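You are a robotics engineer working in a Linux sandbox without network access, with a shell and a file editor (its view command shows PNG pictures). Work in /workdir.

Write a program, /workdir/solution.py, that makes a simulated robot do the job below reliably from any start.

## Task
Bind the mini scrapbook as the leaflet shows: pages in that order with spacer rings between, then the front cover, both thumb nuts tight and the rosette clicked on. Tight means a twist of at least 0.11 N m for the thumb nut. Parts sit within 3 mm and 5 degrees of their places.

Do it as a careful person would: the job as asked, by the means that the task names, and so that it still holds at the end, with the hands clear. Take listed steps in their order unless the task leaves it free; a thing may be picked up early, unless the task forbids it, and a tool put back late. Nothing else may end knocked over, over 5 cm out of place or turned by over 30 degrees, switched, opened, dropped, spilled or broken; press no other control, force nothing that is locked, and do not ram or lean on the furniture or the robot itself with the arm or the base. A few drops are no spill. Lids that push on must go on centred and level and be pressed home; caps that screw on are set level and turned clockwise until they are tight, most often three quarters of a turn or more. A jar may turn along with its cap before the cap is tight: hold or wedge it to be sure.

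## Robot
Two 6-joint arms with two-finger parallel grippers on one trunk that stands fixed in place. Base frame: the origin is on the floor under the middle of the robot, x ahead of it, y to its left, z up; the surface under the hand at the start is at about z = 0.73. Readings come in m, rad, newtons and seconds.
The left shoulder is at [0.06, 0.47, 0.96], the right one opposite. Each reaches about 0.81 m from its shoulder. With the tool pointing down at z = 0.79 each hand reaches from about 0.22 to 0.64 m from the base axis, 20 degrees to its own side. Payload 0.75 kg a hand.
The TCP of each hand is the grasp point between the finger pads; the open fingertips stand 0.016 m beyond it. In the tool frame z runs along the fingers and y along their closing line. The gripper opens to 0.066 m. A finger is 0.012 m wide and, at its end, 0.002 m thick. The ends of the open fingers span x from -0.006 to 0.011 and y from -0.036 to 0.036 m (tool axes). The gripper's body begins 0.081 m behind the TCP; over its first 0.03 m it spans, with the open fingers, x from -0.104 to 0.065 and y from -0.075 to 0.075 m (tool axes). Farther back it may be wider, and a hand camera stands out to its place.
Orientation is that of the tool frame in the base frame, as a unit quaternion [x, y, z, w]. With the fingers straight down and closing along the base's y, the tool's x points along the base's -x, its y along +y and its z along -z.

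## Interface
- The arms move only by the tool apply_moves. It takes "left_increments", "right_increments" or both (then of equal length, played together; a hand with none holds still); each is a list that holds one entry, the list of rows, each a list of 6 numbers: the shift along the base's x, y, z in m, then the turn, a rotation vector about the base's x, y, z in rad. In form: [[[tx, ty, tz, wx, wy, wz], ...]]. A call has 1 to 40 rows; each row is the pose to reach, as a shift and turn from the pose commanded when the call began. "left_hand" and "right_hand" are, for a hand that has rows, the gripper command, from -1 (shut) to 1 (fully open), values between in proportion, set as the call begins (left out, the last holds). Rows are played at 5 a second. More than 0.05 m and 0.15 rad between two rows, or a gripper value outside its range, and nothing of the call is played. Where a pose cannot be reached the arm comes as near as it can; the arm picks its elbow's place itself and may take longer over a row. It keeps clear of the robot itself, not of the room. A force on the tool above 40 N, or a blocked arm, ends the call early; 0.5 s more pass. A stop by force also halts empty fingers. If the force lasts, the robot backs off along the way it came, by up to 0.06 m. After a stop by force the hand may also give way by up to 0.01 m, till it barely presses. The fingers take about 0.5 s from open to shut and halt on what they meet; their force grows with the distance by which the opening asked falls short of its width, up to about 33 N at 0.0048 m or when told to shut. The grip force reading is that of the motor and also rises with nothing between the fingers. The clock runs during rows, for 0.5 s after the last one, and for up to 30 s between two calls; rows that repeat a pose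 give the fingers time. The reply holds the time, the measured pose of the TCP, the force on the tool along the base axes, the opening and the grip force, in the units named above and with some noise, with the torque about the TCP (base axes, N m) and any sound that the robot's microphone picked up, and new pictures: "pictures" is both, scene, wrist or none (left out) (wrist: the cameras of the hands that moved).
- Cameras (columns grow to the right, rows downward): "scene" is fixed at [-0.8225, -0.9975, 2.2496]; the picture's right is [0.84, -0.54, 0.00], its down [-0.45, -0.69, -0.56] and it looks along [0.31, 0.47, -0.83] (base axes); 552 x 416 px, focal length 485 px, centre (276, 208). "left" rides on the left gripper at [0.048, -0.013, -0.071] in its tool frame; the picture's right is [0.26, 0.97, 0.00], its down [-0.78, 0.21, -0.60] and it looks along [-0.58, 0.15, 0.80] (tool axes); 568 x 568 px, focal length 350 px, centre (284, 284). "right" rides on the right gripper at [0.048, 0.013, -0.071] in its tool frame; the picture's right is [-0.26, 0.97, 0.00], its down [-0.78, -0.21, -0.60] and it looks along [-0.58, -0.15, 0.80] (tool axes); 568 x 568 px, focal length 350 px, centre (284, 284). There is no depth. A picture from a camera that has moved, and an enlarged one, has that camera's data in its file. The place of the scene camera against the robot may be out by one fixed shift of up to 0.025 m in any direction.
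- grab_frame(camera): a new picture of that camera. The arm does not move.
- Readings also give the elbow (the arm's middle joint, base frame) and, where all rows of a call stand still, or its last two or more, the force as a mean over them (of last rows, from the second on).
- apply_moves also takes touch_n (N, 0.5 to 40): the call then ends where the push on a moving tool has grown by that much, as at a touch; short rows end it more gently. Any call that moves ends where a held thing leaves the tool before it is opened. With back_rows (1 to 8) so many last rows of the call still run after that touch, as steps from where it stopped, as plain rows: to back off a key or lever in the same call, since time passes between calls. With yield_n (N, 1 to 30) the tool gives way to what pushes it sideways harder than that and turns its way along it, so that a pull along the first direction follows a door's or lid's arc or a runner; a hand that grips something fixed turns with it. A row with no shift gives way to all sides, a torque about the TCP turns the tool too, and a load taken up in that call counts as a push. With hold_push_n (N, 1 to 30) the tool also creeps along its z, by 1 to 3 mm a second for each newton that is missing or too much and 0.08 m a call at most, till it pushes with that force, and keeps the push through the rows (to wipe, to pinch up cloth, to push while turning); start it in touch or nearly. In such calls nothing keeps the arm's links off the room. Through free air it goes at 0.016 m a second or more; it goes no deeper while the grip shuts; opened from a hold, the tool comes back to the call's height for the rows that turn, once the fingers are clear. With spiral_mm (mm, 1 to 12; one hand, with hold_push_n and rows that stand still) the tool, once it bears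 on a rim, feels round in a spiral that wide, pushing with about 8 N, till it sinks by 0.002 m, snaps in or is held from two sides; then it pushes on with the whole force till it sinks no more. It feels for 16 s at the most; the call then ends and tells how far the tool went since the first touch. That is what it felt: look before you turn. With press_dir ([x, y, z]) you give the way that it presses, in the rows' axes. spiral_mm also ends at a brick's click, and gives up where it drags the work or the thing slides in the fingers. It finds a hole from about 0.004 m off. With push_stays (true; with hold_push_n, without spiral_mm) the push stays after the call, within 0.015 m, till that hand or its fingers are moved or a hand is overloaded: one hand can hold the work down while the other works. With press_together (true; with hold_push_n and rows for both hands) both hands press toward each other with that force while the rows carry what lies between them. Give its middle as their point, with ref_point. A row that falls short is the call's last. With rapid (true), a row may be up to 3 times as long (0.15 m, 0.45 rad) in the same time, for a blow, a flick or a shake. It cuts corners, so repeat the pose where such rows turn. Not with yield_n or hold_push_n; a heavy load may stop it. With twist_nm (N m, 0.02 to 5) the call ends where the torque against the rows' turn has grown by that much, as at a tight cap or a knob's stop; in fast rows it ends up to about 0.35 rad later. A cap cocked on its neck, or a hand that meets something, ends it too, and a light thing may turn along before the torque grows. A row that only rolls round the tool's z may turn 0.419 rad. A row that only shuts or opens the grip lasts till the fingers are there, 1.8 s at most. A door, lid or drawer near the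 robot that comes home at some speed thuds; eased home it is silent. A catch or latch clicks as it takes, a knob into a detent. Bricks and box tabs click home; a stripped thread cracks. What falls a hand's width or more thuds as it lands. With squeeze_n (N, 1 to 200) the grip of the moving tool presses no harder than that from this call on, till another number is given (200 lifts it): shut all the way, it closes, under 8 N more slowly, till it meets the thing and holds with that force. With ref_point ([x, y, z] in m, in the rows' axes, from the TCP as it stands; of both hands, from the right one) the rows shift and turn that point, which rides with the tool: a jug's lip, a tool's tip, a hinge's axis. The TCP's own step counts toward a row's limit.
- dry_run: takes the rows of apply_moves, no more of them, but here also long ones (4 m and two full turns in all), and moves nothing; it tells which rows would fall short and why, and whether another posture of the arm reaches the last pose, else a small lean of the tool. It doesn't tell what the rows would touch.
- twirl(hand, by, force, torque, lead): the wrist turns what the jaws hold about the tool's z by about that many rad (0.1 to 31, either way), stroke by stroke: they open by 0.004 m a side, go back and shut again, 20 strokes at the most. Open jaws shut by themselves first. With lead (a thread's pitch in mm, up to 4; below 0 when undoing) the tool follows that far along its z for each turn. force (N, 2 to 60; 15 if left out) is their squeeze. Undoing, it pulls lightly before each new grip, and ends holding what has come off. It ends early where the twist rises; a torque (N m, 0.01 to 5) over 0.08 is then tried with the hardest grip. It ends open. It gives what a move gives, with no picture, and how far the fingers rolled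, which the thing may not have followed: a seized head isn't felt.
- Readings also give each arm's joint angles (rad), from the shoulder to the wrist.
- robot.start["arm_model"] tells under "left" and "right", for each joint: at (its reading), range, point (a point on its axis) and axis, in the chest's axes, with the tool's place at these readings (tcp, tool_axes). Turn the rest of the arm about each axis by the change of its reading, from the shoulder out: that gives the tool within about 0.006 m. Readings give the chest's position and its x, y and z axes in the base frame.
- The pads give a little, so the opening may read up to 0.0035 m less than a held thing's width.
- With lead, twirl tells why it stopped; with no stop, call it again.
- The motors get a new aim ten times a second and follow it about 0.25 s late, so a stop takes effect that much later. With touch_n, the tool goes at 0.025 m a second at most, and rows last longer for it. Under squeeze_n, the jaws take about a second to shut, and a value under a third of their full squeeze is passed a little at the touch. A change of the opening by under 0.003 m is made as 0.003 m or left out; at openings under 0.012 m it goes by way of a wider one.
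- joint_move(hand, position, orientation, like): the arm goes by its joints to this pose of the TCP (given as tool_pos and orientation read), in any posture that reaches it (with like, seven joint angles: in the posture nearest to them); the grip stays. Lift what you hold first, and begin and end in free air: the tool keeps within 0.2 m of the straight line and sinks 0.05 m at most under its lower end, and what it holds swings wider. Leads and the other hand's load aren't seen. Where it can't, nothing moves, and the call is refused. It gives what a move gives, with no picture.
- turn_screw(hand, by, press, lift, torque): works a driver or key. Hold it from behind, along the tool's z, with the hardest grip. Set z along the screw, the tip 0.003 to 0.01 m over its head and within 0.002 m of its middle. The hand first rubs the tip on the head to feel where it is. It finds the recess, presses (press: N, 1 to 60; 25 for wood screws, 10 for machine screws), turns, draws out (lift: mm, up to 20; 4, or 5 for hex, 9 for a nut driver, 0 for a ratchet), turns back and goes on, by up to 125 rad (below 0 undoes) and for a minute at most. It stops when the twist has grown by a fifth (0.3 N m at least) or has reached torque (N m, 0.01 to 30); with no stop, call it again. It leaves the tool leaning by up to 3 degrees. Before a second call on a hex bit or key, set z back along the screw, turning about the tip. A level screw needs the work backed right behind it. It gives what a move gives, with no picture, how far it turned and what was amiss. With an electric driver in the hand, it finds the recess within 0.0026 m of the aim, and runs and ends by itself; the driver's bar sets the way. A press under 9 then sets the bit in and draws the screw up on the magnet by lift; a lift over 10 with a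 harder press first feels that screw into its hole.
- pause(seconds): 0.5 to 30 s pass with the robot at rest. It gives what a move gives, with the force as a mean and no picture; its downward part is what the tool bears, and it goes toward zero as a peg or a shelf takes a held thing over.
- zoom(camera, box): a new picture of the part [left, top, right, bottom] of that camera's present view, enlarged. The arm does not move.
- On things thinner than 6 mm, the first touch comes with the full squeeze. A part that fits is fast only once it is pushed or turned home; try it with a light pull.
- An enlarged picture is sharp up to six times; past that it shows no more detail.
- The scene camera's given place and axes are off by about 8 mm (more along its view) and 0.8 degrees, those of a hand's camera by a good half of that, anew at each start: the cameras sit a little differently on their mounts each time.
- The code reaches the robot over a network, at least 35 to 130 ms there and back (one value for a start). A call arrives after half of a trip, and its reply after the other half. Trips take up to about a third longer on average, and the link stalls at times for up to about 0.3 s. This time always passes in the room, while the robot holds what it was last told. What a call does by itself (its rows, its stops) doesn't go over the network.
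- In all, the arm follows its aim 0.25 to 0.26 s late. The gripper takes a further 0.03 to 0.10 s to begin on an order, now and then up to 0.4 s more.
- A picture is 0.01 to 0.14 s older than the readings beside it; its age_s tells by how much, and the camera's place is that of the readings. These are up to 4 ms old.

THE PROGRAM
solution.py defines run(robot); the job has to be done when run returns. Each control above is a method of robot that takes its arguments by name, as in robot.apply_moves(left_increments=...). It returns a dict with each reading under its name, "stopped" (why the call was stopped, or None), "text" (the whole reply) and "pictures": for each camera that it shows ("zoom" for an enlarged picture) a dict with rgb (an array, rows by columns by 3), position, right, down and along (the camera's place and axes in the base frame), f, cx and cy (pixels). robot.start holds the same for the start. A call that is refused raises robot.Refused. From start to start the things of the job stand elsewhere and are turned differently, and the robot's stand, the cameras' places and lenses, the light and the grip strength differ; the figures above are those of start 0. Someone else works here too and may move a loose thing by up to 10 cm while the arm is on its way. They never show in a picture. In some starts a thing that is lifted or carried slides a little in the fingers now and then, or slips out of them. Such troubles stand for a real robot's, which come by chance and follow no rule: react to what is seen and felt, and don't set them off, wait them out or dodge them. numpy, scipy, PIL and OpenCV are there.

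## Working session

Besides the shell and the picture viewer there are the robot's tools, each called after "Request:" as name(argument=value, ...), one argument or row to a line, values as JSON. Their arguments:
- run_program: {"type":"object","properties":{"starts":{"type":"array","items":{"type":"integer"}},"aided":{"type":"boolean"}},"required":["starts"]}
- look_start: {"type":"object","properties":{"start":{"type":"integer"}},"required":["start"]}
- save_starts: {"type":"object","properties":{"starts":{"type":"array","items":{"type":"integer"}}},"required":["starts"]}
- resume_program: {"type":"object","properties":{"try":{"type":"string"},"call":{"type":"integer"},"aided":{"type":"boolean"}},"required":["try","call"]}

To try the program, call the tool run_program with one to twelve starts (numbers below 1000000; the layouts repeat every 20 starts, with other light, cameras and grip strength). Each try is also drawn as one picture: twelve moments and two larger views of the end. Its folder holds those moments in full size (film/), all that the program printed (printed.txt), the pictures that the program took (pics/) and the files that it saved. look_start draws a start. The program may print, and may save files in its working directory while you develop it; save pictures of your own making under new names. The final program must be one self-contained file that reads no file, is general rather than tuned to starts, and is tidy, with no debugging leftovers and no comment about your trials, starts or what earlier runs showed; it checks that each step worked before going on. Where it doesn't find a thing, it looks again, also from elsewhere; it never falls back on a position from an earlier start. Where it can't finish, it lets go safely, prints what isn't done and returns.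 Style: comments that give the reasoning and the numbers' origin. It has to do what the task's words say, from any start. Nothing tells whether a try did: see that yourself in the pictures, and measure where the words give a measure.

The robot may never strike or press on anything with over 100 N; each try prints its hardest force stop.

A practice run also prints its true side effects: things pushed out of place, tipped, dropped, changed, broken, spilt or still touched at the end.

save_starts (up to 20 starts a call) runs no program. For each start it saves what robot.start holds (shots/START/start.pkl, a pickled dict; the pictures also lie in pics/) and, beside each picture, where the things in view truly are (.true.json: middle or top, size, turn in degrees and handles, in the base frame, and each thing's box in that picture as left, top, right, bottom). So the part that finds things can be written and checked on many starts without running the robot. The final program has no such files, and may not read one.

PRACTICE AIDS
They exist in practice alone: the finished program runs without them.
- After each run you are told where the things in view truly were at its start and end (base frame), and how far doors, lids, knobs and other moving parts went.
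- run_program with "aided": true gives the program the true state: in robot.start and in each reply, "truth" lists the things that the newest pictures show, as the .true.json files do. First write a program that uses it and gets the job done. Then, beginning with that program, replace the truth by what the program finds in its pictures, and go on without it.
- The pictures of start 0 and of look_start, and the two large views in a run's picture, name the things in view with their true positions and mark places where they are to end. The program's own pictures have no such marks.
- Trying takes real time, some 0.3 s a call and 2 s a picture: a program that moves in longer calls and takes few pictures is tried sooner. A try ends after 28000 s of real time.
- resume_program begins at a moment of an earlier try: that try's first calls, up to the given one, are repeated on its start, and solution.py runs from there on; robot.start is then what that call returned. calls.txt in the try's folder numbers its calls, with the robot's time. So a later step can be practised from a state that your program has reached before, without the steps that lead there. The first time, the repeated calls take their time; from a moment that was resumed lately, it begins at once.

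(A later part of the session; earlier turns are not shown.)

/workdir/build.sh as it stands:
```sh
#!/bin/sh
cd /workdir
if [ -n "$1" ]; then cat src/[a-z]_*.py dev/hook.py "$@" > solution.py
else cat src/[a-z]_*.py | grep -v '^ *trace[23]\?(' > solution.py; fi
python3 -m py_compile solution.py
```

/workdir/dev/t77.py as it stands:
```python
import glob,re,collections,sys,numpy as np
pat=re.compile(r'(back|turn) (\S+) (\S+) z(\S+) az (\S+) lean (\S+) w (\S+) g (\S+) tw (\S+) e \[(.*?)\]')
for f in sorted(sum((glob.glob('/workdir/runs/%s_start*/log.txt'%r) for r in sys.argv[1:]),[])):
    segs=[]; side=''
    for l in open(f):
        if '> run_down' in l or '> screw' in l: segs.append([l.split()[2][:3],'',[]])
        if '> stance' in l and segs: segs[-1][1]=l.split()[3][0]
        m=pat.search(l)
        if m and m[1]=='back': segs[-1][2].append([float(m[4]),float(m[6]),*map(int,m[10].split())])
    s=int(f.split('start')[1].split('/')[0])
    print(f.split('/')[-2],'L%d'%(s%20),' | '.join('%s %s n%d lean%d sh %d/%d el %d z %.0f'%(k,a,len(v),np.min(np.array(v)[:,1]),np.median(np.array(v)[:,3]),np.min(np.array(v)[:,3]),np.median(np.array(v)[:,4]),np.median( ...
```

Request:
run_program(
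  starts=[1008,1006,480,481,482,483,486,489,490,495,496,498],
  aided=true,
)

```text
start 1008: the program ran to its end; ended at 1321 s after 1076 calls; force stops 0; side effects: none; picture: runs/056_start1008/film.png
truly, at the start (base frame, m): photo page middle [0.383, -0.27, 0.759], turned -90.0 degrees; spacer ring middle [0.283, 0.25, 0.757], turned -90.0 degrees; spacer ring middle [0.283, -0.39, 0.757], turned -90.0 degrees; photo page middle [0.483, 0.12, 0.759], turned -90.0 degrees; spacer ring middle [0.333, 0.25, 0.757], turned -90.0 degrees; spacer ring middle [0.333, -0.39, 0.757], turned -90.0 degrees; photo page middle [0.283, -0.27, 0.759], turned -90.0 degrees; spacer ring middle [0.383, 0.25, 0.757], turned -90.0 degrees; spacer ring middle [0.383, -0.39, 0.757], turned -90.0 degrees; photo page middle [0.283, 0.12, 0.759], turned -90.0 degrees; spacer ring middle [0.433, -0.39, 0.757], turned -90.0 degrees; photo page middle [0.483, -0.27, 0.759], turned -90.0 degrees; spacer ring middle [0.483, -0.39, 0.757], turned -90.0 degrees; front cover middle [0.383, 0.12, 0.758], turned -90.0 degrees; thumb nut middle [0.308, -0.005, 0.753], turned 90.0 degrees; thumb nut middle [0.308, -0.065, 0.753], turned 90.0 degrees
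truly, at the end (base frame, m): photo page middle [0.428, -0.075, 0.755], turned -91.0 degrees; photo page middle [0.427, -0.074, 0.764], turned -91.0 degrees; photo page middle [0.427, -0.075, 0.773], turned -91.0 degrees; photo page middle [0.427, -0.074, 0.782], turned -91.0 degrees; photo page middle [0.427, -0.074, 0.791], turned -90.0 degrees; front cover middle [0.427, -0.075, 0.799], turned -90.0 degrees; snap rosette middle [0.426, -0.123, 0.808], turned 85.0 degrees; binding board middle [0.383, -0.07, 0.744], turned -90.0 degrees; back cover middle [0.428, -0.075, 0.778], turned -90.0 degrees; pink baby t-shirt middle [0.61, -0.616, 0.752], its own corners (two of the hem, then the upper outer ends) [[0.657, -0.643, 0.732], [0.597, -0.673, 0.732], [0.562, -0.645, 0.731], [0.688, -0.549, 0.731]], the middle of its top edge [0.581, -0.623, 0.76], 28% lying open; mini scrapbook leaflet middle [0.685, -0.112, 0.863], turned -87.0 degrees
bound

start 1006: the program ran to its end; ended at 1574 s after 1223 calls; force stops 0; side effects: none; picture: runs/056_start1006/film.png
truly, at the start (base frame, m): photo page middle [0.483, -0.27, 0.759], turned -90.0 degrees; spacer ring middle [0.383, 0.25, 0.757], turned -90.0 degrees; spacer ring middle [0.383, -0.39, 0.757], turned -90.0 degrees; photo page middle [0.583, 0.12, 0.759], turned -90.0 degrees; spacer ring middle [0.433, 0.25, 0.757], turned -90.0 degrees; spacer ring middle [0.433, -0.39, 0.757], turned -90.0 degrees; photo page middle [0.383, -0.27, 0.759], turned -90.0 degrees; spacer ring middle [0.483, -0.39, 0.757], turned -90.0 degrees; photo page middle [0.383, 0.12, 0.759], turned -90.0 degrees; spacer ring middle [0.533, -0.39, 0.757], turned -90.0 degrees; photo page middle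 [0.583, -0.27, 0.759], turned -90.0 degrees; spacer ring middle [0.583, 0.25, 0.757], turned -90.0 degrees; spacer ring middle [0.583, -0.39, 0.757], turned -90.0 degrees; front cover middle [0.483, 0.12, 0.758], turned -90.0 degrees; thumb nut middle [0.391, 0.008, 0.753], turned 1.0 degrees; thumb nut middle [0.408, -0.065, 0.753], turned 90.0 degrees
truly, at the end (base frame, m): photo page middle [0.527, -0.076, 0.755], turned -92.0 degrees; spacer ring middle [0.51, -0.019, 0.757], turned -89.0 degrees; photo page middle [0.528, -0.075, 0.764], turned -91.0 degrees; photo page middle [0.527, -0.075, 0.773], turned -91.0 degrees; photo page middle [0.527, -0.075, 0.782], turned -91.0 degrees; photo page middle [0.527, -0.075, 0.791], turned -92.0 degrees; spacer ring middle [0.509, -0.019, 0.792], turned -127.0 degrees; front cover middle [0.527, -0.075, 0.799], turned -91.0 degrees; thumb nut middle [0.51, -0.019, 0.804], turned -42.0 degrees; thumb nut middle [0.548, -0.02, 0.804], turned 59.0 degrees; snap rosette middle [0.526, -0.123, 0.808], turned 88.0 degrees; binding board middle [0.483, -0.071, 0.744], turned -90.0 degrees; back cover middle [0.528, -0.076, 0.778], turned -91.0 degrees
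bound

start 480: the program ran to its end; ended at 1359 s after 1084 calls; force stops 0; side effects: none; picture: runs/056_start480/film.png
truly, at the start (base frame, m): photo page middle [0.433, -0.22, 0.759], turned -90.0 degrees; spacer ring middle [0.333, 0.3, 0.757], turned -90.0 degrees; spacer ring middle [0.333, -0.34, 0.757], turned -90.0 degrees; photo page middle [0.533, 0.17, 0.759], turned -90.0 degrees; spacer ring middle [0.383, 0.3, 0.757], turned -90.0 degrees; spacer ring middle [0.383, -0.34, 0.757], turned -90.0 degrees; photo page middle [0.333, -0.22, 0.759], turned -90.0 degrees; spacer ring middle [0.433, 0.3, 0.757], turned -90.0 degrees; spacer ring middle [0.433, -0.34, 0.757], turned -90.0 degrees; photo page middle [0.333, 0.17, 0.759], turned -90.0 degrees; spacer ring middle [0.483, -0.34, 0.757], turned -90.0 degrees; photo page middle [0.533, -0.22, 0.759], turned -90.0 degrees; spacer ring middle [0.533, 0.3, 0.757], turned -90.0 degrees; spacer ring middle [0.533, -0.34, 0.757], turned -90.0 degrees; front cover middle [0.433, 0.17, 0.758], turned -90.0 degrees; thumb nut middle [0.358, 0.045, 0.753], turned 90.0 degrees
truly, at the end (base frame, m): photo page middle [0.478, -0.025, 0.755], turned -90.0 degrees; photo page middle [0.477, -0.025, 0.764], turned -90.0 degrees; photo page middle [0.477, -0.024, 0.773], turned -90.0 degrees; photo page middle [0.477, -0.024, 0.782], turned -90.0 degrees; photo page middle [0.477, -0.024, 0.791], turned -90.0 degrees; front cover middle [0.477, -0.025, 0.799], turned -90.0 degrees; snap rosette middle [0.477, -0.073, 0.808], turned 87.0 degrees; binding board middle [0.433, -0.02, 0.744], turned -90.0 degrees; back cover middle [0.477, -0.025, 0.778], turned -90.0 degrees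; pink baby t-shirt middle [0.66, -0.566, 0.752], its own corners (two of the hem, then the upper outer ends) [[0.707, -0.593, 0.732], [0.647, -0.623, 0.732], [0.612, -0.595, 0.731], [0.738, -0.499, 0.731]], the middle of its top edge [0.631, -0.573, 0.76], 28% lying open
bound

start 481: the program ran to its end; ended at 1626 s after 1252 calls; force stops 0; side effects: none; picture: runs/056_start481/film.png
truly, at the start (base frame, m): photo page middle [0.383, -0.27, 0.759], turned -90.0 degrees; spacer ring middle [0.283, 0.25, 0.757], turned -90.0 degrees; spacer ring middle [0.283, -0.39, 0.757], turned -90.0 degrees; photo page middle [0.483, 0.12, 0.759], turned -90.0 degrees; spacer ring middle [0.333, 0.25, 0.757], turned -90.0 degrees; spacer ring middle [0.333, -0.39, 0.757], turned -90.0 degrees; photo page middle [0.283, -0.27, 0.759], turned -90.0 degrees; spacer ring middle [0.383, 0.25, 0.757], turned -90.0 degrees; spacer ring middle [0.383, -0.39, 0.757], turned -90.0 degrees; photo page middle [0.283, 0.12, 0.759], turned -90.0 degrees; spacer ring middle [0.433, 0.25, 0.757], turned -90.0 degrees; spacer ring middle [0.433, -0.39, 0.757], turned -90.0 degrees; photo page middle [0.483, -0.27, 0.759], turned -90.0 degrees; spacer ring middle [0.483, -0.39, 0.757], turned -90.0 degrees; front cover middle [0.383, 0.12, 0.758], turned -90.0 degrees; thumb nut middle [0.308, -0.065, 0.753], turned 90.0 degrees
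truly, at the end (base frame, m): photo page middle [0.428, -0.075, 0.755], turned -91.0 degrees; photo page middle [0.428, -0.075, 0.764], turned -91.0 degrees; photo page middle [0.427, -0.074, 0.773], turned -90.0 degrees; photo page middle [0.427, -0.074, 0.782], turned -91.0 degrees; photo page middle [0.427, -0.074, 0.791], turned -91.0 degrees; front cover middle [0.427, -0.075, 0.799], turned -91.0 degrees; thumb nut middle [0.447, -0.02, 0.804], turned -25.0 degrees; snap rosette middle [0.426, -0.123, 0.808], turned -130.0 degrees; binding board middle [0.383, -0.07, 0.744], turned -90.0 degrees; back cover middle [0.427, -0.076, 0.778], turned -91.0 degrees; pink baby t-shirt middle [0.61, -0.616, 0.752], its own corners (two of the hem, then the upper outer ends) [[0.657, -0.643, 0.732], [0.597, -0.673, 0.732], [0.562, -0.645, 0.731], [0.688, -0.549, 0.731]], the middle of its top edge [0.581, -0.623, 0.76], 28% lying open; mini scrapbook leaflet middle [0.672, -0.135, 0.863], turned -84.0 degrees
bound

start 482: the program ran to its end; ended at 1316 s after 1037 calls; force stops 0; side effects: none; picture: runs/056_start482/film.png
truly, at the start (base frame, m): photo page middle [0.383, -0.219, 0.759], turned -90.0 degrees; spacer ring middle [0.283, 0.3, 0.757], turned -90.0 degrees; spacer ring middle [0.283, -0.34, 0.757], turned -90.0 degrees; photo page middle [0.483, 0.171, 0.759], turned -90.0 degrees; spacer ring middle [0.333, 0.3, 0.757], turned -90.0 degrees; spacer ring middle [0.333, -0.34, 0.757], turned -90.0 degrees; photo page middle [0.283, -0.219, 0.759], turned -90.0 degrees; spacer ring middle [0.383, 0.3, 0.757], turned -90.0 degrees; spacer ring middle [0.383, -0.34, 0.757], turned -90.0 degrees; photo page middle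 [0.283, 0.171, 0.759], turned -90.0 degrees; spacer ring middle [0.433, -0.34, 0.757], turned -90.0 degrees; photo page middle [0.483, -0.219, 0.759], turned -90.0 degrees; spacer ring middle [0.483, -0.34, 0.757], turned -90.0 degrees; front cover middle [0.383, 0.17, 0.758], turned -90.0 degrees; thumb nut middle [0.308, 0.045, 0.753], turned 90.0 degrees; thumb nut middle [0.292, -0.011, 0.753], turned 71.0 degrees
truly, at the end (base frame, m): photo page middle [0.428, -0.025, 0.755], turned -90.0 degrees; photo page middle [0.428, -0.024, 0.764], turned -90.0 degrees; photo page middle [0.428, -0.024, 0.773], turned -90.0 degrees; photo page middle [0.427, -0.024, 0.782], turned -90.0 degrees; photo page middle [0.427, -0.024, 0.791], turned -90.0 degrees; front cover middle [0.427, -0.024, 0.799], turned -90.0 degrees; snap rosette middle [0.426, -0.072, 0.808], turned 42.0 degrees; pink baby t-shirt middle [0.61, -0.566, 0.752], its own corners (two of the hem, then the upper outer ends) [[0.657, -0.593, 0.732], [0.597, -0.623, 0.732], [0.562, -0.595, 0.731], [0.689, -0.499, 0.731]], the middle of its top edge [0.581, -0.573, 0.76], 28% lying open; binding board middle [0.383, -0.02, 0.744], turned -90.0 degrees; back cover middle [0.427, -0.025, 0.778], turned -90.0 degrees
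bound

start 483: the program ran to its end; ended at 1135 s after 975 calls; force stops 0; side effects: none; picture: runs/056_start483/film.png
truly, at the start (base frame, m): photo page middle [0.383, -0.219, 0.759], turned -90.0 degrees; spacer ring middle [0.283, 0.3, 0.757], turned -90.0 degrees; spacer ring middle [0.283, -0.34, 0.757], turned -90.0 degrees; photo page middle [0.483, 0.171, 0.759], turned -90.0 degrees; spacer ring middle [0.333, 0.3, 0.757], turned -90.0 degrees; spacer ring middle [0.333, -0.34, 0.757], turned -90.0 degrees; photo page middle [0.283, -0.219, 0.759], turned -90.0 degrees; spacer ring middle [0.383, 0.3, 0.757], turned -90.0 degrees; spacer ring middle [0.383, -0.34, 0.757], turned -90.0 degrees; photo page middle [0.283, 0.171, 0.759], turned -90.0 degrees; spacer ring middle [0.433, 0.3, 0.757], turned -90.0 degrees; spacer ring middle [0.433, -0.34, 0.757], turned -90.0 degrees; photo page middle [0.483, -0.219, 0.759], turned -90.0 degrees; spacer ring middle [0.483, -0.34, 0.757], turned -90.0 degrees; front cover middle [0.383, 0.17, 0.758], turned -90.0 degrees; thumb nut middle [0.308, 0.045, 0.753], turned 90.0 degrees
truly, at the end (base frame, m): photo page middle [0.428, -0.025, 0.755], turned -90.0 degrees; photo page middle [0.427, -0.024, 0.764], turned -90.0 degrees; photo page middle [0.427, -0.024, 0.773], turned -89.0 degrees; photo page middle [0.427, -0.024, 0.782], turned -89.0 degrees; photo page middle [0.427, -0.024, 0.791], turned -89.0 degrees; front cover middle [0.427, -0.024, 0.799], turned -90.0 degrees; snap rosette middle [0.427, -0.072, 0.808], turned 58.0 degrees; pink baby t-shirt middle [0.61, -0.566, 0.752], its own corners (two of the hem, then the upper outer ends) [[0.657, -0.593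, 0.732], [0.597, -0.623, 0.732], [0.562, -0.595, 0.731], [0.689, -0.499, 0.731]], the middle of its top edge [0.581, -0.573, 0.76], 28% lying open; binding board middle [0.383, -0.02, 0.744], turned -90.0 degrees; back cover middle [0.427, -0.025, 0.778], turned -90.0 degrees
bound

start 486: the program ran to its end; ended at 1624 s after 1268 calls; force stops 0; side effects: none; picture: runs/056_start486/film.png
truly, at the start (base frame, m): photo page middle [0.483, -0.27, 0.759], turned -90.0 degrees; spacer ring middle [0.383, 0.25, 0.757], turned -90.0 degrees; spacer ring middle [0.383, -0.39, 0.757], turned -90.0 degrees; photo page middle [0.583, 0.12, 0.759], turned -90.0 degrees; spacer ring middle [0.433, -0.39, 0.757], turned -90.0 degrees; photo page middle [0.383, -0.27, 0.759], turned -90.0 degrees; spacer ring middle [0.483, 0.25, 0.757], turned -90.0 degrees; spacer ring middle [0.483, -0.39, 0.757], turned -90.0 degrees; photo page middle [0.383, 0.12, 0.759], turned -90.0 degrees; spacer ring middle [0.533, 0.25, 0.757], turned -90.0 degrees; spacer ring middle [0.533, -0.39, 0.757], turned -90.0 degrees; photo page middle [0.583, -0.27, 0.759], turned -90.0 degrees; spacer ring middle [0.583, 0.25, 0.757], turned -90.0 degrees; spacer ring middle [0.583, -0.39, 0.757], turned -90.0 degrees; front cover middle [0.483, 0.12, 0.758], turned -90.0 degrees; thumb nut middle [0.391, 0.008, 0.753], turned 1.0 degrees
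truly, at the end (base frame, m): photo page middle [0.527, -0.075, 0.755], turned -90.0 degrees; photo page middle [0.528, -0.075, 0.764], turned -90.0 degrees; photo page middle [0.528, -0.075, 0.773], turned -90.0 degrees; photo page middle [0.527, -0.075, 0.782], turned -90.0 degrees; photo page middle [0.527, -0.075, 0.791], turned -90.0 degrees; spacer ring middle [0.507, -0.02, 0.792], turned -127.0 degrees; front cover middle [0.527, -0.076, 0.799], turned -90.0 degrees; thumb nut middle [0.508, -0.02, 0.804], turned -36.0 degrees; thumb nut middle [0.546, -0.02, 0.804], turned 30.0 degrees; snap rosette middle [0.527, -0.124, 0.808], turned 88.0 degrees; binding board middle [0.483, -0.07, 0.744], turned -90.0 degrees; back cover middle [0.527, -0.076, 0.778], turned -90.0 degrees
bound

start 489: the program ran to its end; ended at 1563 s after 1209 calls; force stops 0; side effects: none; picture: runs/056_start489/film.png
truly, at the start (base frame, m): photo page middle [0.483, -0.27, 0.759], turned -90.0 degrees; spacer ring middle [0.383, 0.25, 0.757], turned -90.0 degrees; spacer ring middle [0.383, -0.39, 0.757], turned -90.0 degrees; photo page middle [0.583, 0.12, 0.759], turned -90.0 degrees; spacer ring middle [0.433, 0.25, 0.757], turned -90.0 degrees; spacer ring middle [0.433, -0.39, 0.757], turned -90.0 degrees; photo page middle [0.383, -0.27, 0.759], turned -90.0 degrees; spacer ring middle [0.483, -0.39, 0.757], turned -90.0 degrees; photo page middle [0.383, 0.12, 0.759], turned -90.0 degrees; spacer ring middle [0.533, -0.39, 0.757], turned -90.0 degrees; photo page middle [0.583, -0.27, 0.759], turned -90.0 degrees; spacer ring middle [0.583, -0.39, 0.757], turned -90.0 degrees; front cover middle [0.483, 0.12, 0.758], turned -90.0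 degrees; thumb nut middle [0.408, -0.005, 0.753], turned 90.0 degrees; thumb nut middle [0.412, -0.052, 0.753], turned 166.0 degrees; snap rosette middle [0.427, -0.116, 0.757], turned -34.0 degrees
truly, at the end (base frame, m): photo page middle [0.528, -0.075, 0.755], turned -91.0 degrees; photo page middle [0.527, -0.075, 0.764], turned -91.0 degrees; photo page middle [0.527, -0.075, 0.773], turned -91.0 degrees; photo page middle [0.527, -0.074, 0.782], turned -91.0 degrees; photo page middle [0.527, -0.074, 0.791], turned -91.0 degrees; front cover middle [0.527, -0.075, 0.799], turned -91.0 degrees; snap rosette middle [0.526, -0.123, 0.808], turned -36.0 degrees; binding board middle [0.483, -0.07, 0.744], turned -90.0 degrees; back cover middle [0.527, -0.075, 0.778], turned -91.0 degrees
bound

start 490: the program ran to its end; ended at 1742 s after 1390 calls; force stops 0; side effects: none; picture: runs/056_start490/film.png
truly, at the start (base frame, m): photo page middle [0.433, -0.27, 0.759], turned -90.0 degrees; spacer ring middle [0.333, 0.25, 0.757], turned -90.0 degrees; spacer ring middle [0.333, -0.39, 0.757], turned -90.0 degrees; photo page middle [0.533, 0.12, 0.759], turned -90.0 degrees; spacer ring middle [0.383, 0.25, 0.757], turned -90.0 degrees; spacer ring middle [0.383, -0.39, 0.757], turned -90.0 degrees; photo page middle [0.333, -0.27, 0.759], turned -90.0 degrees; spacer ring middle [0.433, 0.25, 0.757], turned -90.0 degrees; spacer ring middle [0.433, -0.39, 0.757], turned -90.0 degrees; photo page middle [0.333, 0.12, 0.759], turned -90.0 degrees; spacer ring middle [0.483, -0.39, 0.757], turned -90.0 degrees; photo page middle [0.533, -0.27, 0.759], turned -90.0 degrees; spacer ring middle [0.533, -0.39, 0.757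], turned -90.0 degrees; front cover middle [0.433, 0.12, 0.758], turned -90.0 degrees; thumb nut middle [0.358, -0.005, 0.753], turned 90.0 degrees; thumb nut middle [0.358, -0.065, 0.753], turned 90.0 degrees
truly, at the end (base frame, m): photo page middle [0.477, -0.076, 0.755], turned -91.0 degrees; photo page middle [0.477, -0.075, 0.764], turned -90.0 degrees; photo page middle [0.477, -0.075, 0.773], turned -90.0 degrees; photo page middle [0.477, -0.075, 0.782], turned -90.0 degrees; photo page middle [0.477, -0.074, 0.791], turned -90.0 degrees; front cover middle [0.477, -0.076, 0.799], turned -90.0 degrees; snap rosette middle [0.477, -0.124, 0.808], turned 88.0 degrees; binding board middle [0.433, -0.07, 0.744], turned -90.0 degrees; back cover middle [0.478, -0.076, 0.778], turned -90.0 degrees; pink baby t-shirt middle [0.66, -0.616, 0.752], its own corners (two of the hem, then the upper outer ends) [[0.707, -0.643, 0.732], [0.647, -0.673, 0.732], [0.612, -0.645, 0.731], [0.738, -0.549, 0.731]], the middle of its top edge [0.631, -0.623, 0.76], 28% lying open
bound

start 495: the program ran to its end; ended at 1301 s after 1052 calls; force stops 0; side effects: none; picture: runs/056_start495/film.png
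truly, at the start (base frame, m): photo page middle [0.483, -0.219, 0.759], turned -90.0 degrees; spacer ring middle [0.383, 0.3, 0.757], turned -90.0 degrees; spacer ring middle [0.383, -0.34, 0.757], turned -90.0 degrees; photo page middle [0.583, 0.171, 0.759], turned -90.0 degrees; spacer ring middle [0.433, 0.3, 0.757], turned -90.0 degrees; photo page middle [0.383, -0.219, 0.759], turned -90.0 degrees; spacer ring middle [0.483, -0.34, 0.757], turned -90.0 degrees; photo page middle [0.383, 0.171, 0.759], turned -90.0 degrees; spacer ring middle [0.533, -0.34, 0.757], turned -90.0 degrees; photo page middle [0.583, -0.219, 0.759], turned -90.0 degrees; spacer ring middle [0.583, -0.34, 0.757], turned -90.0 degrees; front cover middle [0.483, 0.17, 0.758], turned -90.0 degrees; thumb nut middle [0.408, 0.045, 0.753], turned 90.0 degrees; thumb nut middle [0.408, -0.015, 0.753], turned 90.0 degrees; snap rosette middle [0.392, -0.086, 0.757], turned -152.0 degrees; binding board middle [0.483, -0.02, 0.744], turned -90.0 degrees
truly, at the end (base frame, m): photo page middle [0.527, -0.025, 0.755], turned -90.0 degrees; photo page middle [0.528, -0.024, 0.764], turned -89.0 degrees; photo page middle [0.528, -0.024, 0.773], turned -89.0 degrees; photo page middle [0.528, -0.024, 0.782], turned -89.0 degrees; photo page middle [0.527, -0.024, 0.791], turned -89.0 degrees; front cover middle [0.526, -0.026, 0.799], turned -89.0 degrees; snap rosette middle [0.527, -0.074, 0.808], turned -155.0 degrees; binding board middle [0.482, -0.02, 0.744], turned -90.0 degrees; pink baby t-shirt middle [0.71, -0.565, 0.752], its own corners (two of the hem, then the upper outer ends) [[0.757, -0.593, 0.732], [0.697, -0.623, 0.732], [0.662, -0.595, 0.731], [0.789, -0.499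, 0.731]], the middle of its top edge [0.681, -0.573, 0.76], 28% lying open; back cover middle [0.527, -0.025, 0.778], turned -89.0 degrees
bound

start 496: the program ran to its end; ended at 2323 s after 1692 calls; force stops 0; side effects: none; picture: runs/056_start496/film.png
truly, at the start (base frame, m): photo page middle [0.483, -0.27, 0.759], turned -90.0 degrees; spacer ring middle [0.383, 0.25, 0.757], turned -90.0 degrees; spacer ring middle [0.383, -0.39, 0.757], turned -90.0 degrees; photo page middle [0.583, 0.12, 0.759], turned -90.0 degrees; spacer ring middle [0.433, 0.25, 0.757], turned -90.0 degrees; spacer ring middle [0.433, -0.39, 0.757], turned -90.0 degrees; photo page middle [0.383, -0.27, 0.759], turned -90.0 degrees; spacer ring middle [0.483, 0.25, 0.757], turned -90.0 degrees; spacer ring middle [0.483, -0.39, 0.757], turned -90.0 degrees; photo page middle [0.383, 0.12, 0.759], turned -90.0 degrees; spacer ring middle [0.533, 0.25, 0.757], turned -90.0 degrees; spacer ring middle [0.533, -0.39, 0.757], turned -90.0 degrees; photo page middle [0.583, -0.27, 0.759], turned -90.0 degrees; spacer ring middle [0.583, 0.25, 0.757], turned -90.0 degrees; spacer ring middle [0.583, -0.39, 0.757], turned -90.0 degrees; front cover middle [0.483, 0.12, 0.758], turned -90.0 degrees
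truly, at the end (base frame, m): photo page middle [0.527, -0.075, 0.755], turned -90.0 degrees; photo page middle [0.527, -0.075, 0.764], turned -90.0 degrees; photo page middle [0.527, -0.075, 0.773], turned -90.0 degrees; photo page middle [0.527, -0.075, 0.782], turned -90.0 degrees; photo page middle [0.527, -0.075, 0.791], turned -90.0 degrees; front cover middle [0.528, -0.076, 0.799], turned -88.0 degrees; thumb nut middle [0.508, -0.02, 0.804], turned 17.0 degrees; snap rosette middle [0.529, -0.123, 0.808], turned 42.0 degrees; binding board middle [0.482, -0.07, 0.744], turned -90.0 degrees; back cover middle [0.527, -0.076, 0.778], turned -90.0 degrees
bound

start 498: the program ran to its end; ended at 1380 s after 1104 calls; force stops 0; side effects: none; picture: runs/056_start498/film.png
truly, at the start (base frame, m): photo page middle [0.433, -0.17, 0.759], turned -90.0 degrees; spacer ring middle [0.333, 0.35, 0.757], turned -90.0 degrees; spacer ring middle [0.333, -0.29, 0.757], turned -90.0 degrees; photo page middle [0.533, 0.22, 0.759], turned -90.0 degrees; spacer ring middle [0.383, 0.35, 0.757], turned -90.0 degrees; spacer ring middle [0.383, -0.29, 0.757], turned -90.0 degrees; photo page middle [0.333, -0.17, 0.759], turned -90.0 degrees; spacer ring middle [0.433, 0.35, 0.757], turned -90.0 degrees; spacer ring middle [0.433, -0.29, 0.757], turned -90.0 degrees; photo page middle [0.333, 0.22, 0.759], turned -90.0 degrees; spacer ring middle [0.483, -0.29, 0.757], turned -90.0 degrees; photo page middle [0.533, -0.17, 0.759], turned -90.0 degrees; spacer ring middle [0.533, -0.29, 0.757], turned -90.0 degrees; front cover middle [0.433, 0.22, 0.758], turned -90.0 degrees; thumb nut middle [0.358, 0.095, 0.753], turned 90.0 degrees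; thumb nut middle [0.358, 0.035, 0.753], turned 90.0 degrees
truly, at the end (base frame, m): photo page middle [0.478, 0.025, 0.755], turned -90.0 degrees; photo page middle [0.478, 0.026, 0.764], turned -91.0 degrees; photo page middle [0.478, 0.026, 0.773], turned -91.0 degrees; photo page middle [0.477, 0.026, 0.782], turned -91.0 degrees; photo page middle [0.477, 0.026, 0.791], turned -91.0 degrees; front cover middle [0.477, 0.026, 0.799], turned -91.0 degrees; thumb nut middle [0.497, 0.081, 0.804], turned 53.0 degrees; thumb nut middle [0.459, 0.081, 0.804], turned 42.0 degrees; snap rosette middle [0.476, -0.022, 0.808], turned 105.0 degrees; pink baby t-shirt middle [0.66, -0.516, 0.752], its own corners (two of the hem, then the upper outer ends) [[0.707, -0.543, 0.732], [0.647, -0.573, 0.732], [0.612, -0.545, 0.731], [0.738, -0.449, 0.731]], the middle of its top edge [0.631, -0.523, 0.76], 28% lying open; binding board middle [0.433, 0.03, 0.744], turned -90.0 degrees; back cover middle [0.478, 0.025, 0.778], turned -91.0 degrees
bound
```

```bash
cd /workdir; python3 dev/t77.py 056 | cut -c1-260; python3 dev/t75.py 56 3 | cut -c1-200
```

```text
056_start1006 L6 run r n32 lean23 sh -10/-21 el -4 z 1 | run r n22 lean23 sh -10/-17 el -3 z 1 | scr r n14 lean22 sh -14/-20 el -9 z -1 | scr r n17 lean16 sh -14/-19 el -8 z 0 | scr r n9 lean22 sh -15/-18 el -16 z -1 | scr r n9 lean17 sh -16/-18 el -11 z -2
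056_start1008 L8 run r n18 lean8 sh -12/-18 el -5 z 1 | run r n15 lean3 sh -14/-18 el -7 z 1 | scr r n8 lean5 sh -14/-18 el -11 z -1 | scr r n10 lean3 sh -15/-20 el -5 z 0 | scr r n5 lean5 sh -15/-17 el -12 z -0 | scr r n7 lean3 sh -16/-17 el -7 z 0
056_start480 L0 run l n22 lean18 sh -9/-16 el -7 z 1 | run l n17 lean9 sh -15/-16 el -6 z 1 | scr l n6 lean13 sh -13/-18 el -4 z -1 | scr l n11 lean5 sh -15/-17 el -6 z 0 | scr l n5 lean12 sh -11/-14 el -11 z 1 | scr l n5 lean5 sh -11/-15 el -10 z 1
056_start481 L1 run r n17 lean7 sh -15/-21 el -5 z 1 | run r n15 lean4 sh -12/-15 el -7 z 0 | scr r n7 lean5 sh -13/-17 el -11 z 1 | scr r n12 lean3 sh -17/-23 el -6 z -1 | scr r n5 lean5 sh -15/-19 el -6 z 1 | scr r n10 lean2 sh -16/-20 el -6 z 0 | scr r n6 l
056_start482 L2 run l n15 lean4 sh -15/-17 el -10 z 0 | run l n15 lean4 sh -16/-19 el -7 z 0 | scr l n10 lean2 sh -14/-18 el -12 z -0 | scr l n10 lean3 sh -15/-17 el -6 z 0 | scr l n5 lean3 sh -13/-18 el -7 z -0 | scr l n7 lean3 sh -15/-17 el -9 z 0
056_start483 L3 run l n15 lean3 sh -17/-22 el -9 z 0 | run l n15 lean4 sh -13/-16 el -7 z 0 | scr l n7 lean3 sh -18/-21 el -11 z -0 | scr l n6 lean2 sh -14/-16 el -3 z 1
056_start486 L6 run r n31 lean23 sh -9/-17 el -6 z 1 | run r n23 lean23 sh -9/-18 el -4 z 1 | scr r n10 lean22 sh -10/-16 el -10 z -1 | scr r n20 lean17 sh -14/-24 el -10 z -0 | scr r n9 lean22 sh -16/-16 el -13 z -2 | scr r n5 lean15 sh -15/-18 el -7 z -0
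056_start489 L9 run r n31 lean22 sh -9/-18 el -7 z 1 | run r n22 lean22 sh -8/-16 el -4 z 2 | scr r n9 lean22 sh -10/-16 el -9 z 0 | scr r n15 lean15 sh -16/-21 el -7 z -1 | scr r n5 lean22 sh -13/-20 el -8 z 2 | scr r n7 lean16 sh -15/-18 el -10 z -0
056_start490 L10 run r n23 lean17 sh -13/-19 el -1 z 1 | run r n18 lean10 sh -18/-21 el -5 z 0 | scr r n8 lean15 sh -17/-21 el -13 z -2 | scr r n16 lean8 sh -16/-22 el -9 z 0 | scr r n10 lean15 sh -18/-19 el -15 z -1 | scr r n13 lean8 sh -17/-24 el -13 z 0 | s
056_start495 L15 run l n31 lean22 sh -8/-13 el 1 z 1 | run l n22 lean23 sh -8/-13 el -4 z 1 | scr l n7 lean22 sh -5/-14 el -8 z -1 | scr l n8 lean17 sh -10/-13 el -9 z -1
056_start496 L16 run r n31 lean23 sh -12/-18 el -5 z 1 | run r n25 lean19 sh -16/-19 el -4 z 0 | scr r n7 lean23 sh -12/-15 el -7 z -1 | scr r n14 lean17 sh -12/-16 el -7 z 2 | scr r n6 lean22 sh -8/-17 el -7 z 1 | scr r n12 lean17 sh -10/-18 el -9 z 0 | scr r
056_start498 L18 run l n18 lean5 sh -13/-19 el -6 z 0 | run l n15 lean4 sh -12/-17 el -5 z 1 | scr l n6 lean6 sh -13/-16 el -6 z 1 | scr l n11 lean3 sh -16/-18 el -5 z -1 | scr l n9 lean5 sh -13/-16 el -10 z 0 | scr l n8 lean3 sh -15/-20 el -7 z 1
Counter({('run', 'ok'): 501, ('tight', 'ok'): 420, ('tight', 'open'): 43, ('run', 'open'): 7})
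Counter({('tight', 1): 29, ('run', 1): 7, ('tight', 2): 7})
('run', 'ok') [-0.  -0.1  0.7 -0.5 -0.1 -0.6] [0.7 0.9 1.7 1.1 0.5 1.5]
('run', 'open') [ 1.4 -1.8  5.6  1.7  2.4  2.7] [0.3 0.6 0.7 0.6 0.6 1.7]
('tight', 'ok') [-0.2  0.1 -0.1 -0.6  0.2 -0.8] [1.1 1.  1.9 1.3 1.  1.8]
('tight', 'open') [ 1.5  2.1  0.3  0.3  0.3 -0.5] [3.4 2.  3.1 1.6 1.6 1.6]
056_start1006 tight
    open [ 6.8 -0.4  3.2] [ 1.7 -0.3  1.8]   4 -14   1 -14  -2  13  -2 -15  -3   5  -3  -3 -1 91
    open [ 3.4 -1.4 -0.7] [ 2.2  4.5 -2.2]   5 -14  -8  -8   5   6  -3 -15 -11   6   5  -2 -1 91
056_start481 tight
    open [0.1 3.8 0.3] [-0.1 -0.9 -0.1]  -1 -15  -7   5   1 -10   2 -17  -5   1   2   2 79 10
    open [-0.5  4.2 -2.2] [ 0.6 -2.8 -1.5]  -5 -16 -12   5   1 -10   3 -17  -8  -4  -2   5 79 10
056_start486 tight
    open [5.1 0.9 0.5] [ 0.1  1.2 -2.7]   3 -24   6  -8  -7  10  -4 -22  -7   5   5 -10 11 79
    open [3.1 1.9 3. ] [-0.   3.   1.2]   3 -17   1  -9   0   6  -3 -17  -5   6  -1  -5 -1 91
```

```bash
cd /workdir; for s in 1008 1006 480 481 482 483 486 489 490 495 496 498; do echo -n "$s: "; grep -E 'SKEW|FORCED|PINCH|< screw|< spin|< tighten False' runs/056_start$s/log.txt | awk '{ if ($2=="SKEW") printf "[%s] ", $3; else if ($2=="FORCED") printf "F "; else if ($2=="PINCH") printf "p%s ", substr($4,1,1); else if ($3=="screw") printf "s "; else if ($3=="spin") printf "~ "; else printf "TF " }'; echo; done
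```

```text
1008: ~ ~ pT pT [-0.7] s s [-1.6] F ~ ~ pF pT pT [0.6] s s [-1.5] 
1006: ~ ~ pT pT [-0.1] s s [1.9] F ~ ~ pT pT [-1.4] s s [-1.3] 
480: ~ ~ pT pT [-0.9] s s [1.0] F ~ ~ pT pT [0.3] s s [-0.7] 
481: ~ ~ pT pT [0.4] s s [-1.7] F ~ ~ pT pT [0.2] s s [3.0] ~ ~ pT pT [0.2] s s [-1.4] 
482: ~ ~ pT pT [1.2] s s [-0.5] F ~ ~ pT pT [-0.0] s s [-1.4] 
483: ~ ~ pT pT [2.3] pT pT [1.2] s s [-0.4] 
486: ~ ~ pT pT [0.5] s s [0.4] F ~ ~ pT pT [-2.1] pT pT [-1.2] s s [-0.7] 
489: ~ ~ pT pT [-0.8] s s [0.8] F ~ ~ pT pT [-1.4] s s [-1.8] 
490: ~ ~ pT pT [0.5] s s [1.7] F ~ ~ pT pT [1.2] s s [-2.5] ~ ~ pT pT [0.6] s s [0.0] 
495: ~ ~ pT pT [2.4] pT pT [0.7] s s [-1.1] 
496: ~ ~ pT pT [3.2] pT pT [-0.1] s s [4.1] F ~ ~ pT pT [0.2] s s [-2.5] ~ ~ pT pF pT pT [0.4] s s [3.1] ~ ~ pT pT [0.4] s s [1.4] 
498: ~ ~ pT pT [-0.5] s s [-1.6] F ~ ~ pT pT [-0.2] s s [-1.8] 
```

```bash
cd /workdir; cp -r src dev/src_s15; ./build.sh; awk 'length>110' solution.py; grep -n -i -E 'trace|debug|pickle|open\(|truth|trial|run 0|start [0-9]' solution.py; cat src/a_geom.py; sed -n '330,497p' src/b_vision.py
```

```text
747:# How far the truth may lie from the readings (one deviation): the six joints' zeros, the
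"""Binds the mini scrapbook: five pages with spacer rings, the front cover, two nuts, a rosette.

The holes leave half a millimetre round the posts, while the arms' readings are off by several
millimetres and degrees. So each arm first calibrates itself by fitting a model of the kit to
its camera's pictures. Each part is then found, measured again in the jaws beside its post,
steered on by the wrist, and looked at in its seat before the next one is taken.
"""
from itertools import product

import cv2
import numpy as np
from scipy.ndimage import gaussian_filter1d
from scipy.spatial.transform import Rotation

# ---------------------------------------------------------------------------
# Rigid motions. Poses are 4 x 4 matrices; a twist is (shift, rotation vector).
# ---------------------------------------------------------------------------
MM = 0.001
EX, EY, EZ = np.eye(3)


def rot(vector):
    return cv2.Rodrigues(np.asarray(vector, float))[0]


def rotvec(matrix):
    return Rotation.from_matrix(matrix).as_rotvec()


def pose(shift=(0, 0, 0), turn=np.eye(3)):
    result = np.eye(4)
    result[:3, :3], result[:3, 3] = turn, shift
    return result


def inv(frame):
    return pose(-frame[:3, :3].T @ frame[:3, 3], frame[:3, :3].T)


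def apply(frame, points):
    return points @ frame[:3, :3].T + frame[:3, 3]


def from_twist(twist):
    return pose(twist[:3], rot(twist[3:]))


def to_twist(frame):
    return np.r_[frame[:3, 3], rotvec(frame[:3, :3])]


def adjoint(frame):
    """Carries a twist out of the given frame into its parent."""
    turn = frame[:3, :3]
    return np.block([[turn, np.cross(frame[:3, 3], turn.T).T], [np.zeros((3, 3)), turn]])


def flat_pose(x, y, z=0.0, yaw=0.0):
    return pose((x, y, z), rot(yaw * EZ))


def yaw_of(frame):
    return np.arctan2(frame[1, 0], frame[0, 0])


def tilt_of(frame):
    return np.arccos(np.clip(frame[2, 2], -1, 1))


def raised(frame, height):
    return pose(height * EZ) @ frame


def norm(vector):
    return float(np.linalg.norm(vector))


def level(frame):
    return flat_pose(*frame[:3, 3], yaw_of(frame))


def leaning(azimuth, lean):
    """Tool axes with a level closing line and the fingers leaning toward the azimuth."""
    return rot(azimuth * EZ) @ rot(-lean * EY) @ np.diag([-1.0, 1.0, -1.0])


                               near_side(circle(0 * EZ, STUD_RADIUS, shaded), eye),
                               flanks(0 * EZ, STUD_RADIUS, 2.5 * MM, eye, 1.2 * MM)])


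def visible_edges(things, eye, others=()):
    """The things' edge samples in the mat's frame, less those that any body hides."""
    parts = []
    for thing in things:
        samples = thing.edges(apply(inv(thing.place), eye))
        samples["at"] = apply(thing.place, samples["at"])
        for field in ("along", "out"):
            samples[field] = samples[field] @ thing.place[:3, :3].T
        parts.append(samples)
    samples = np.concatenate(parts)
    # Grid lines are so faint that they need 4 mm of clear mat around them.
    margin = np.where(samples["line"], 0.004, -0.0002)[:, None]
    seen = np.ones(len(samples), bool)
    for thing in (*things, *others):
        local = inv(thing.place)
        start = apply(local, samples["at"])
        ray = apply(local, eye) - start + 1e-9
        for low, high in thing.boxes:
            one, two = (low - margin - start) / ray, (high + margin - start) / ray
            enter, leave = np.minimum(one, two).max(1), np.maximum(one, two).min(1)
            seen &= ~((enter < leave) & (leave > 1e-3) & (enter < 1))
    return samples[seen]


# ---------------------------------------------------------------------------
# Pictures
# ---------------------------------------------------------------------------
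def sample(image, pixels):
    """Bilinear values at pixels of any shape (OpenCV wants a map under 32768 wide)."""
    flat = pixels.reshape(-1, 2).astype(np.float32)
    padded = np.vstack([flat, np.zeros((1000 - len(flat) % 1000, 2), np.float32)])
    values = cv2.remap(image, padded.reshape(-1, 1000, 2), None, cv2.INTER_LINEAR)
    depth = image.shape[2:]
    return values.reshape(-1, *depth)[:len(flat)].reshape(*pixels.shape[:-1], *depth)


def mat_colour(rgb):
    """The commonest colour of a picture of the bluish grey mat, whatever the camera's cast.

    Bluer pixels count more: enough to outvote the table and the leaflet, not a blue page.
    """
    pixels = cv2.blur(rgb, (3, 3))[::3, ::3].reshape(-1, 3) + 1.0
    pixels = pixels[pixels.sum(1) >= pixels.sum(1).mean() / 2]     # the fingers are black
    hue = np.log(pixels[:, [0, 2]] / pixels[:, [1]])
    counts, reds, blues = np.histogram2d(*hue.T, bins=120, range=[[-0.6, 0.6]] * 2,
                                         weights=(pixels[:, 2] / pixels[:, 0]) ** 4)
    i, j = np.unravel_index(cv2.GaussianBlur(counts, (0, 0), 1.5).argmax(), counts.shape)
    near = np.abs(hue - [reds[i:i + 2].mean(), blues[j:j + 2].mean()]).max(1) < 0.03
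    return np.median(pixels[near] if near.any() else pixels, 0)


class View:
    """A picture, with its colours told against the mat's."""

    def __init__(self, picture, grey):
        self.rgb = picture["rgb"]
        self.focal = picture["f"]
        self.centre = np.array([picture["cx"], picture["cy"]]) - 0.5
        self.size = np.array(self.rgb.shape[1::-1])
        self.image = (self.rgb / grey).astype(np.float32)
        self.fingers = np.zeros(self.rgb.shape[:2], np.float32)

    def hide(self, corners):
        """Marks the outline of a convex body, given in the camera's frame, as finger."""
        hull = cv2.convexHull(self.project(corners).clip(-30000, 30000).astype(np.int32))
        cv2.fillConvexPoly(self.fingers, hull, 1.0)

    def project(self, points):
        """Pixels of points in the camera's frame; those behind it land far outside."""
        return points[..., :2] / np.maximum(points[..., 2:], 1e-4) * self.focal + self.centre

    def inside(self, pixels, border=0):
        return ((pixels > border) & (pixels < self.size - 1 - border)).all(-1)

    def mask(self, colour):
        logs = np.log(cv2.GaussianBlur(self.image, (0, 0), 1) + 0.01)
        hue, wanted = logs[..., [0, 2]] - logs[..., [1]], np.array(HUES[colour])
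        strength = hue @ wanted / (wanted @ wanted)
        off = np.linalg.norm(hue - strength[..., None] * wanted, axis=-1)
        return ((strength > 0.45) & (strength < 1.6) & (off < 0.09)
                & (logs.max(2) > -1.0)).astype(np.float32)

    def plan(self, image, camera, points):
        """The image's values at points of the mat's frame."""
        return sample(image, self.project(apply(inv(camera), points)).clip(-9, 9999))

    def match(self, samples, to_camera, reach):
        """Searches across each edge sample, `reach` pixels either way, for its step.

        Gives the places found, the normals in the picture and the strengths (0: none).
        """
        def pixels(offset):
            return self.project(apply(to_camera, samples["at"] + offset))

        middle = pixels(0)
        along = pixels(samples["along"] / 2) - pixels(-samples["along"] / 2)
        normal = along[:, ::-1] * [1, -1] / (np.linalg.norm(along, axis=1)[:, None] + 1e-9)
        normal *= np.sign(((pixels(samples["out"] * 1e-4) - middle) * normal).sum(1))[:, None]
        across = np.arange(-reach - 4, reach + 4.01, 0.5)
        lengthwise = np.linspace(-0.45, 0.45, 7)
        profile = sample(self.image, middle[:, None, None]
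                         + across[:, None, None] * normal[:, None, None]
                         + lengthwise[:, None] * along[:, None, None]).mean(2)
        # Both responses are scaled to about 1 on a clean edge or line.
        response = -6 * gaussian_filter1d((profile * samples["filter"][:, None]).sum(2), 1.6, order=1)
        light = profile.mean(2).clip(0.05)
        valley = 240 * gaussian_filter1d(light, 2.4, order=2) / light.mean(1, keepdims=True).clip(0.2)
        coloured = np.abs(profile / light[..., None] - 1).max((1, 2)) > 0.1
        valley[coloured | (np.abs(valley).max(1) > 2.5)] = 0
        # Where the ground may have any colour, any change counts; logarithms even out the shade.
        change = gaussian_filter1d(np.log(profile + 0.12), 1.8, axis=1, order=1)
        change = 9 * np.linalg.norm(change - 0.5 * change.mean(2, keepdims=True), axis=2)
        response = np.where(samples["filter"].any(1)[:, None], response, change)
        response = np.where(samples["line"][:, None], valley, response)
        before, here, after = response[:, 7:-9], response[:, 8:-8], response[:, 9:-7]
        score = np.minimum(here, 1) * np.exp(-0.85 * (across[8:-8] / reach) ** 2)
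        score[(here <= before) | (here < after) | (here < 0.12)] = 0
        best = np.arange(len(samples)), score.argmax(1)
        bend = np.minimum(before[best] - 2 * here[best] + after[best], -1e-9)
        offset = across[8:-8][best[1]] + (0.25 * (before[best] - after[best]) / bend).clip(-0.5, 0.5)
        return middle + offset[:, None] * normal, normal, np.where(score[best] > 0, here[best], 0)


class Fit:
    """Fits a body's pose in the camera's frame to the edges in a view.

    `edges(eye)` gives the body's edge samples in its own frame. The columns of `spread`
    are the twists, in that frame, by which the guess may be off (one deviation each); the
    search sets out `seed` deviations along the first two, and narrows through `reaches` pixels.
    `support` is the share of the edges in view that were found where the fit puts them.
    """

    def __init__(self, view, edges, guess, spread, reaches, seed=(0, 0)):
        amount = np.r_[seed, np.zeros(4)]
        self.pose, self.support, self.count = guess @ from_twist(spread @ amount), 0.0, 0
        self.information = np.zeros((6, 6))
        for reach in reaches:
            samples = edges(inv(self.pose)[:3, 3])
            pixels = view.project(apply(self.pose, samples["at"]))
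            usable = view.inside(pixels, 6) & (sample(view.fingers, pixels.clip(-9, 9999)) < 0.01)
            if reach > 6:
                usable &= ~samples["line"]
            samples = samples[usable]
            if len(samples) < 6:
                return
            found, normal, strength = view.match(samples, self.pose, reach)
            weight = samples["trust"] * np.minimum(strength / 0.6, 1) / 0.5 ** 2
            for scale in (0.4, 0.3, 0.2, 0.15, 0.15):
                points = apply(self.pose, samples["at"])
                miss = ((view.project(points) - found) * normal).sum(1)
                slope = np.c_[normal, -(normal * points[:, :2]).sum(1) / points[:, 2]]
                slope = (slope * view.focal / points[:, 2:]) @ self.pose[:3, :3]
                jacobian = np.c_[slope, np.cross(samples["at"], slope)]
                weighted = jacobian.T * weight / (1 + (miss / (scale * reach)) ** 2)
                self.information = weighted @ jacobian
                amount -= np.linalg.solve(
                    spread.T @ self.information @ spread + np.eye(len(amount)),
                    spread.T @ weighted @ miss + amount)
                self.pose = guess @ from_twist(spread @ amount)
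            good = (strength > 0) & (np.abs(miss) < 0.35 * reach)
            firm = samples["trust"] * ~samples["line"]
            self.support, self.count = firm @ good / max(firm.sum(), 1), int(good.sum())
```

View /workdir/runs/056_start496/film.png

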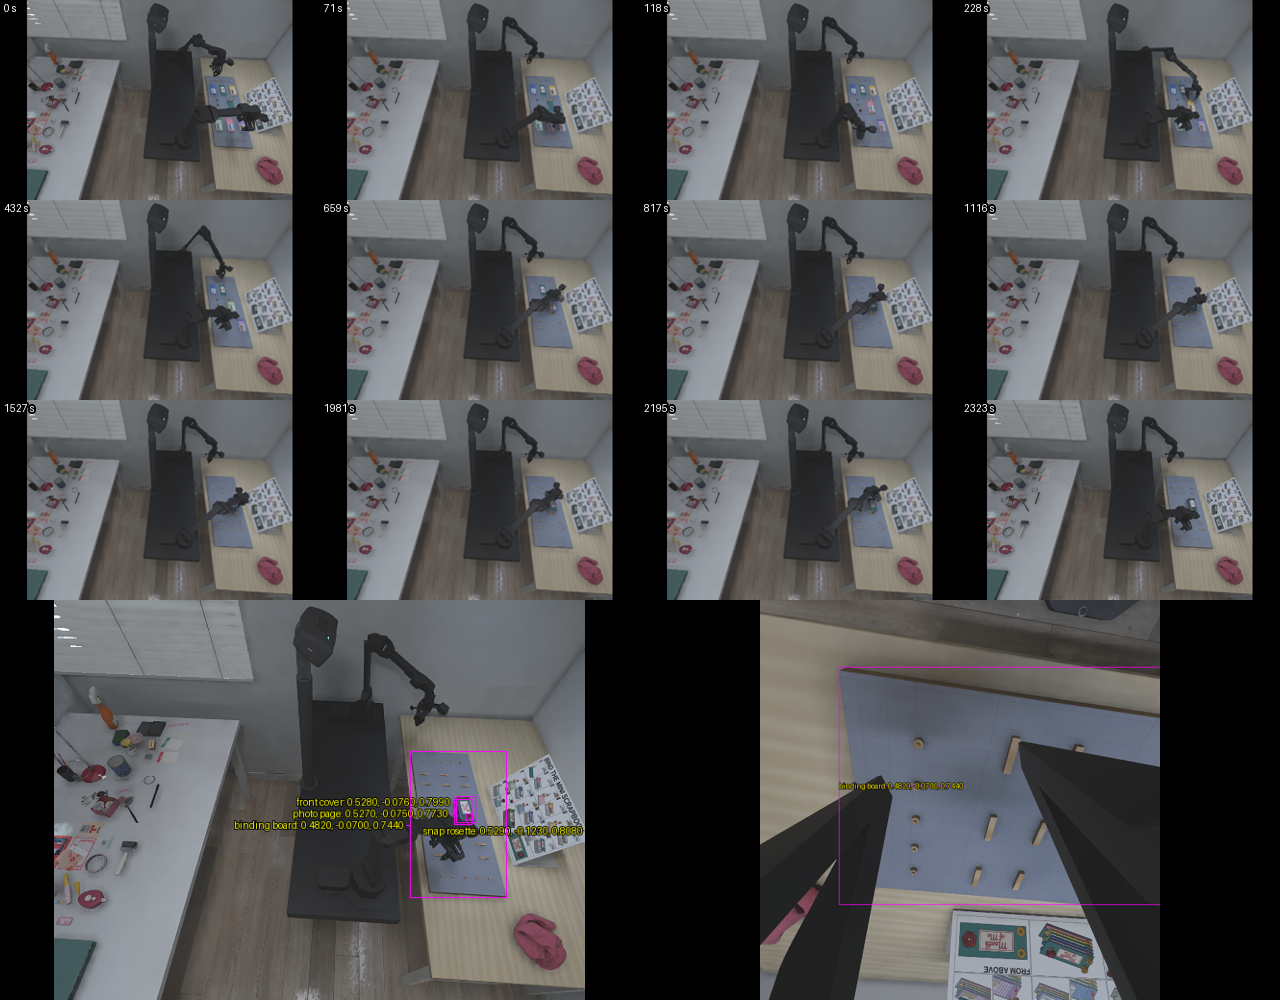

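```bash
cd /workdir; ./build.sh; cp solution.py dev/final_v2.py; md5sum solution.py
```

```text
3765ca33ea4179f11231235bc7ce946e  solution.py
```

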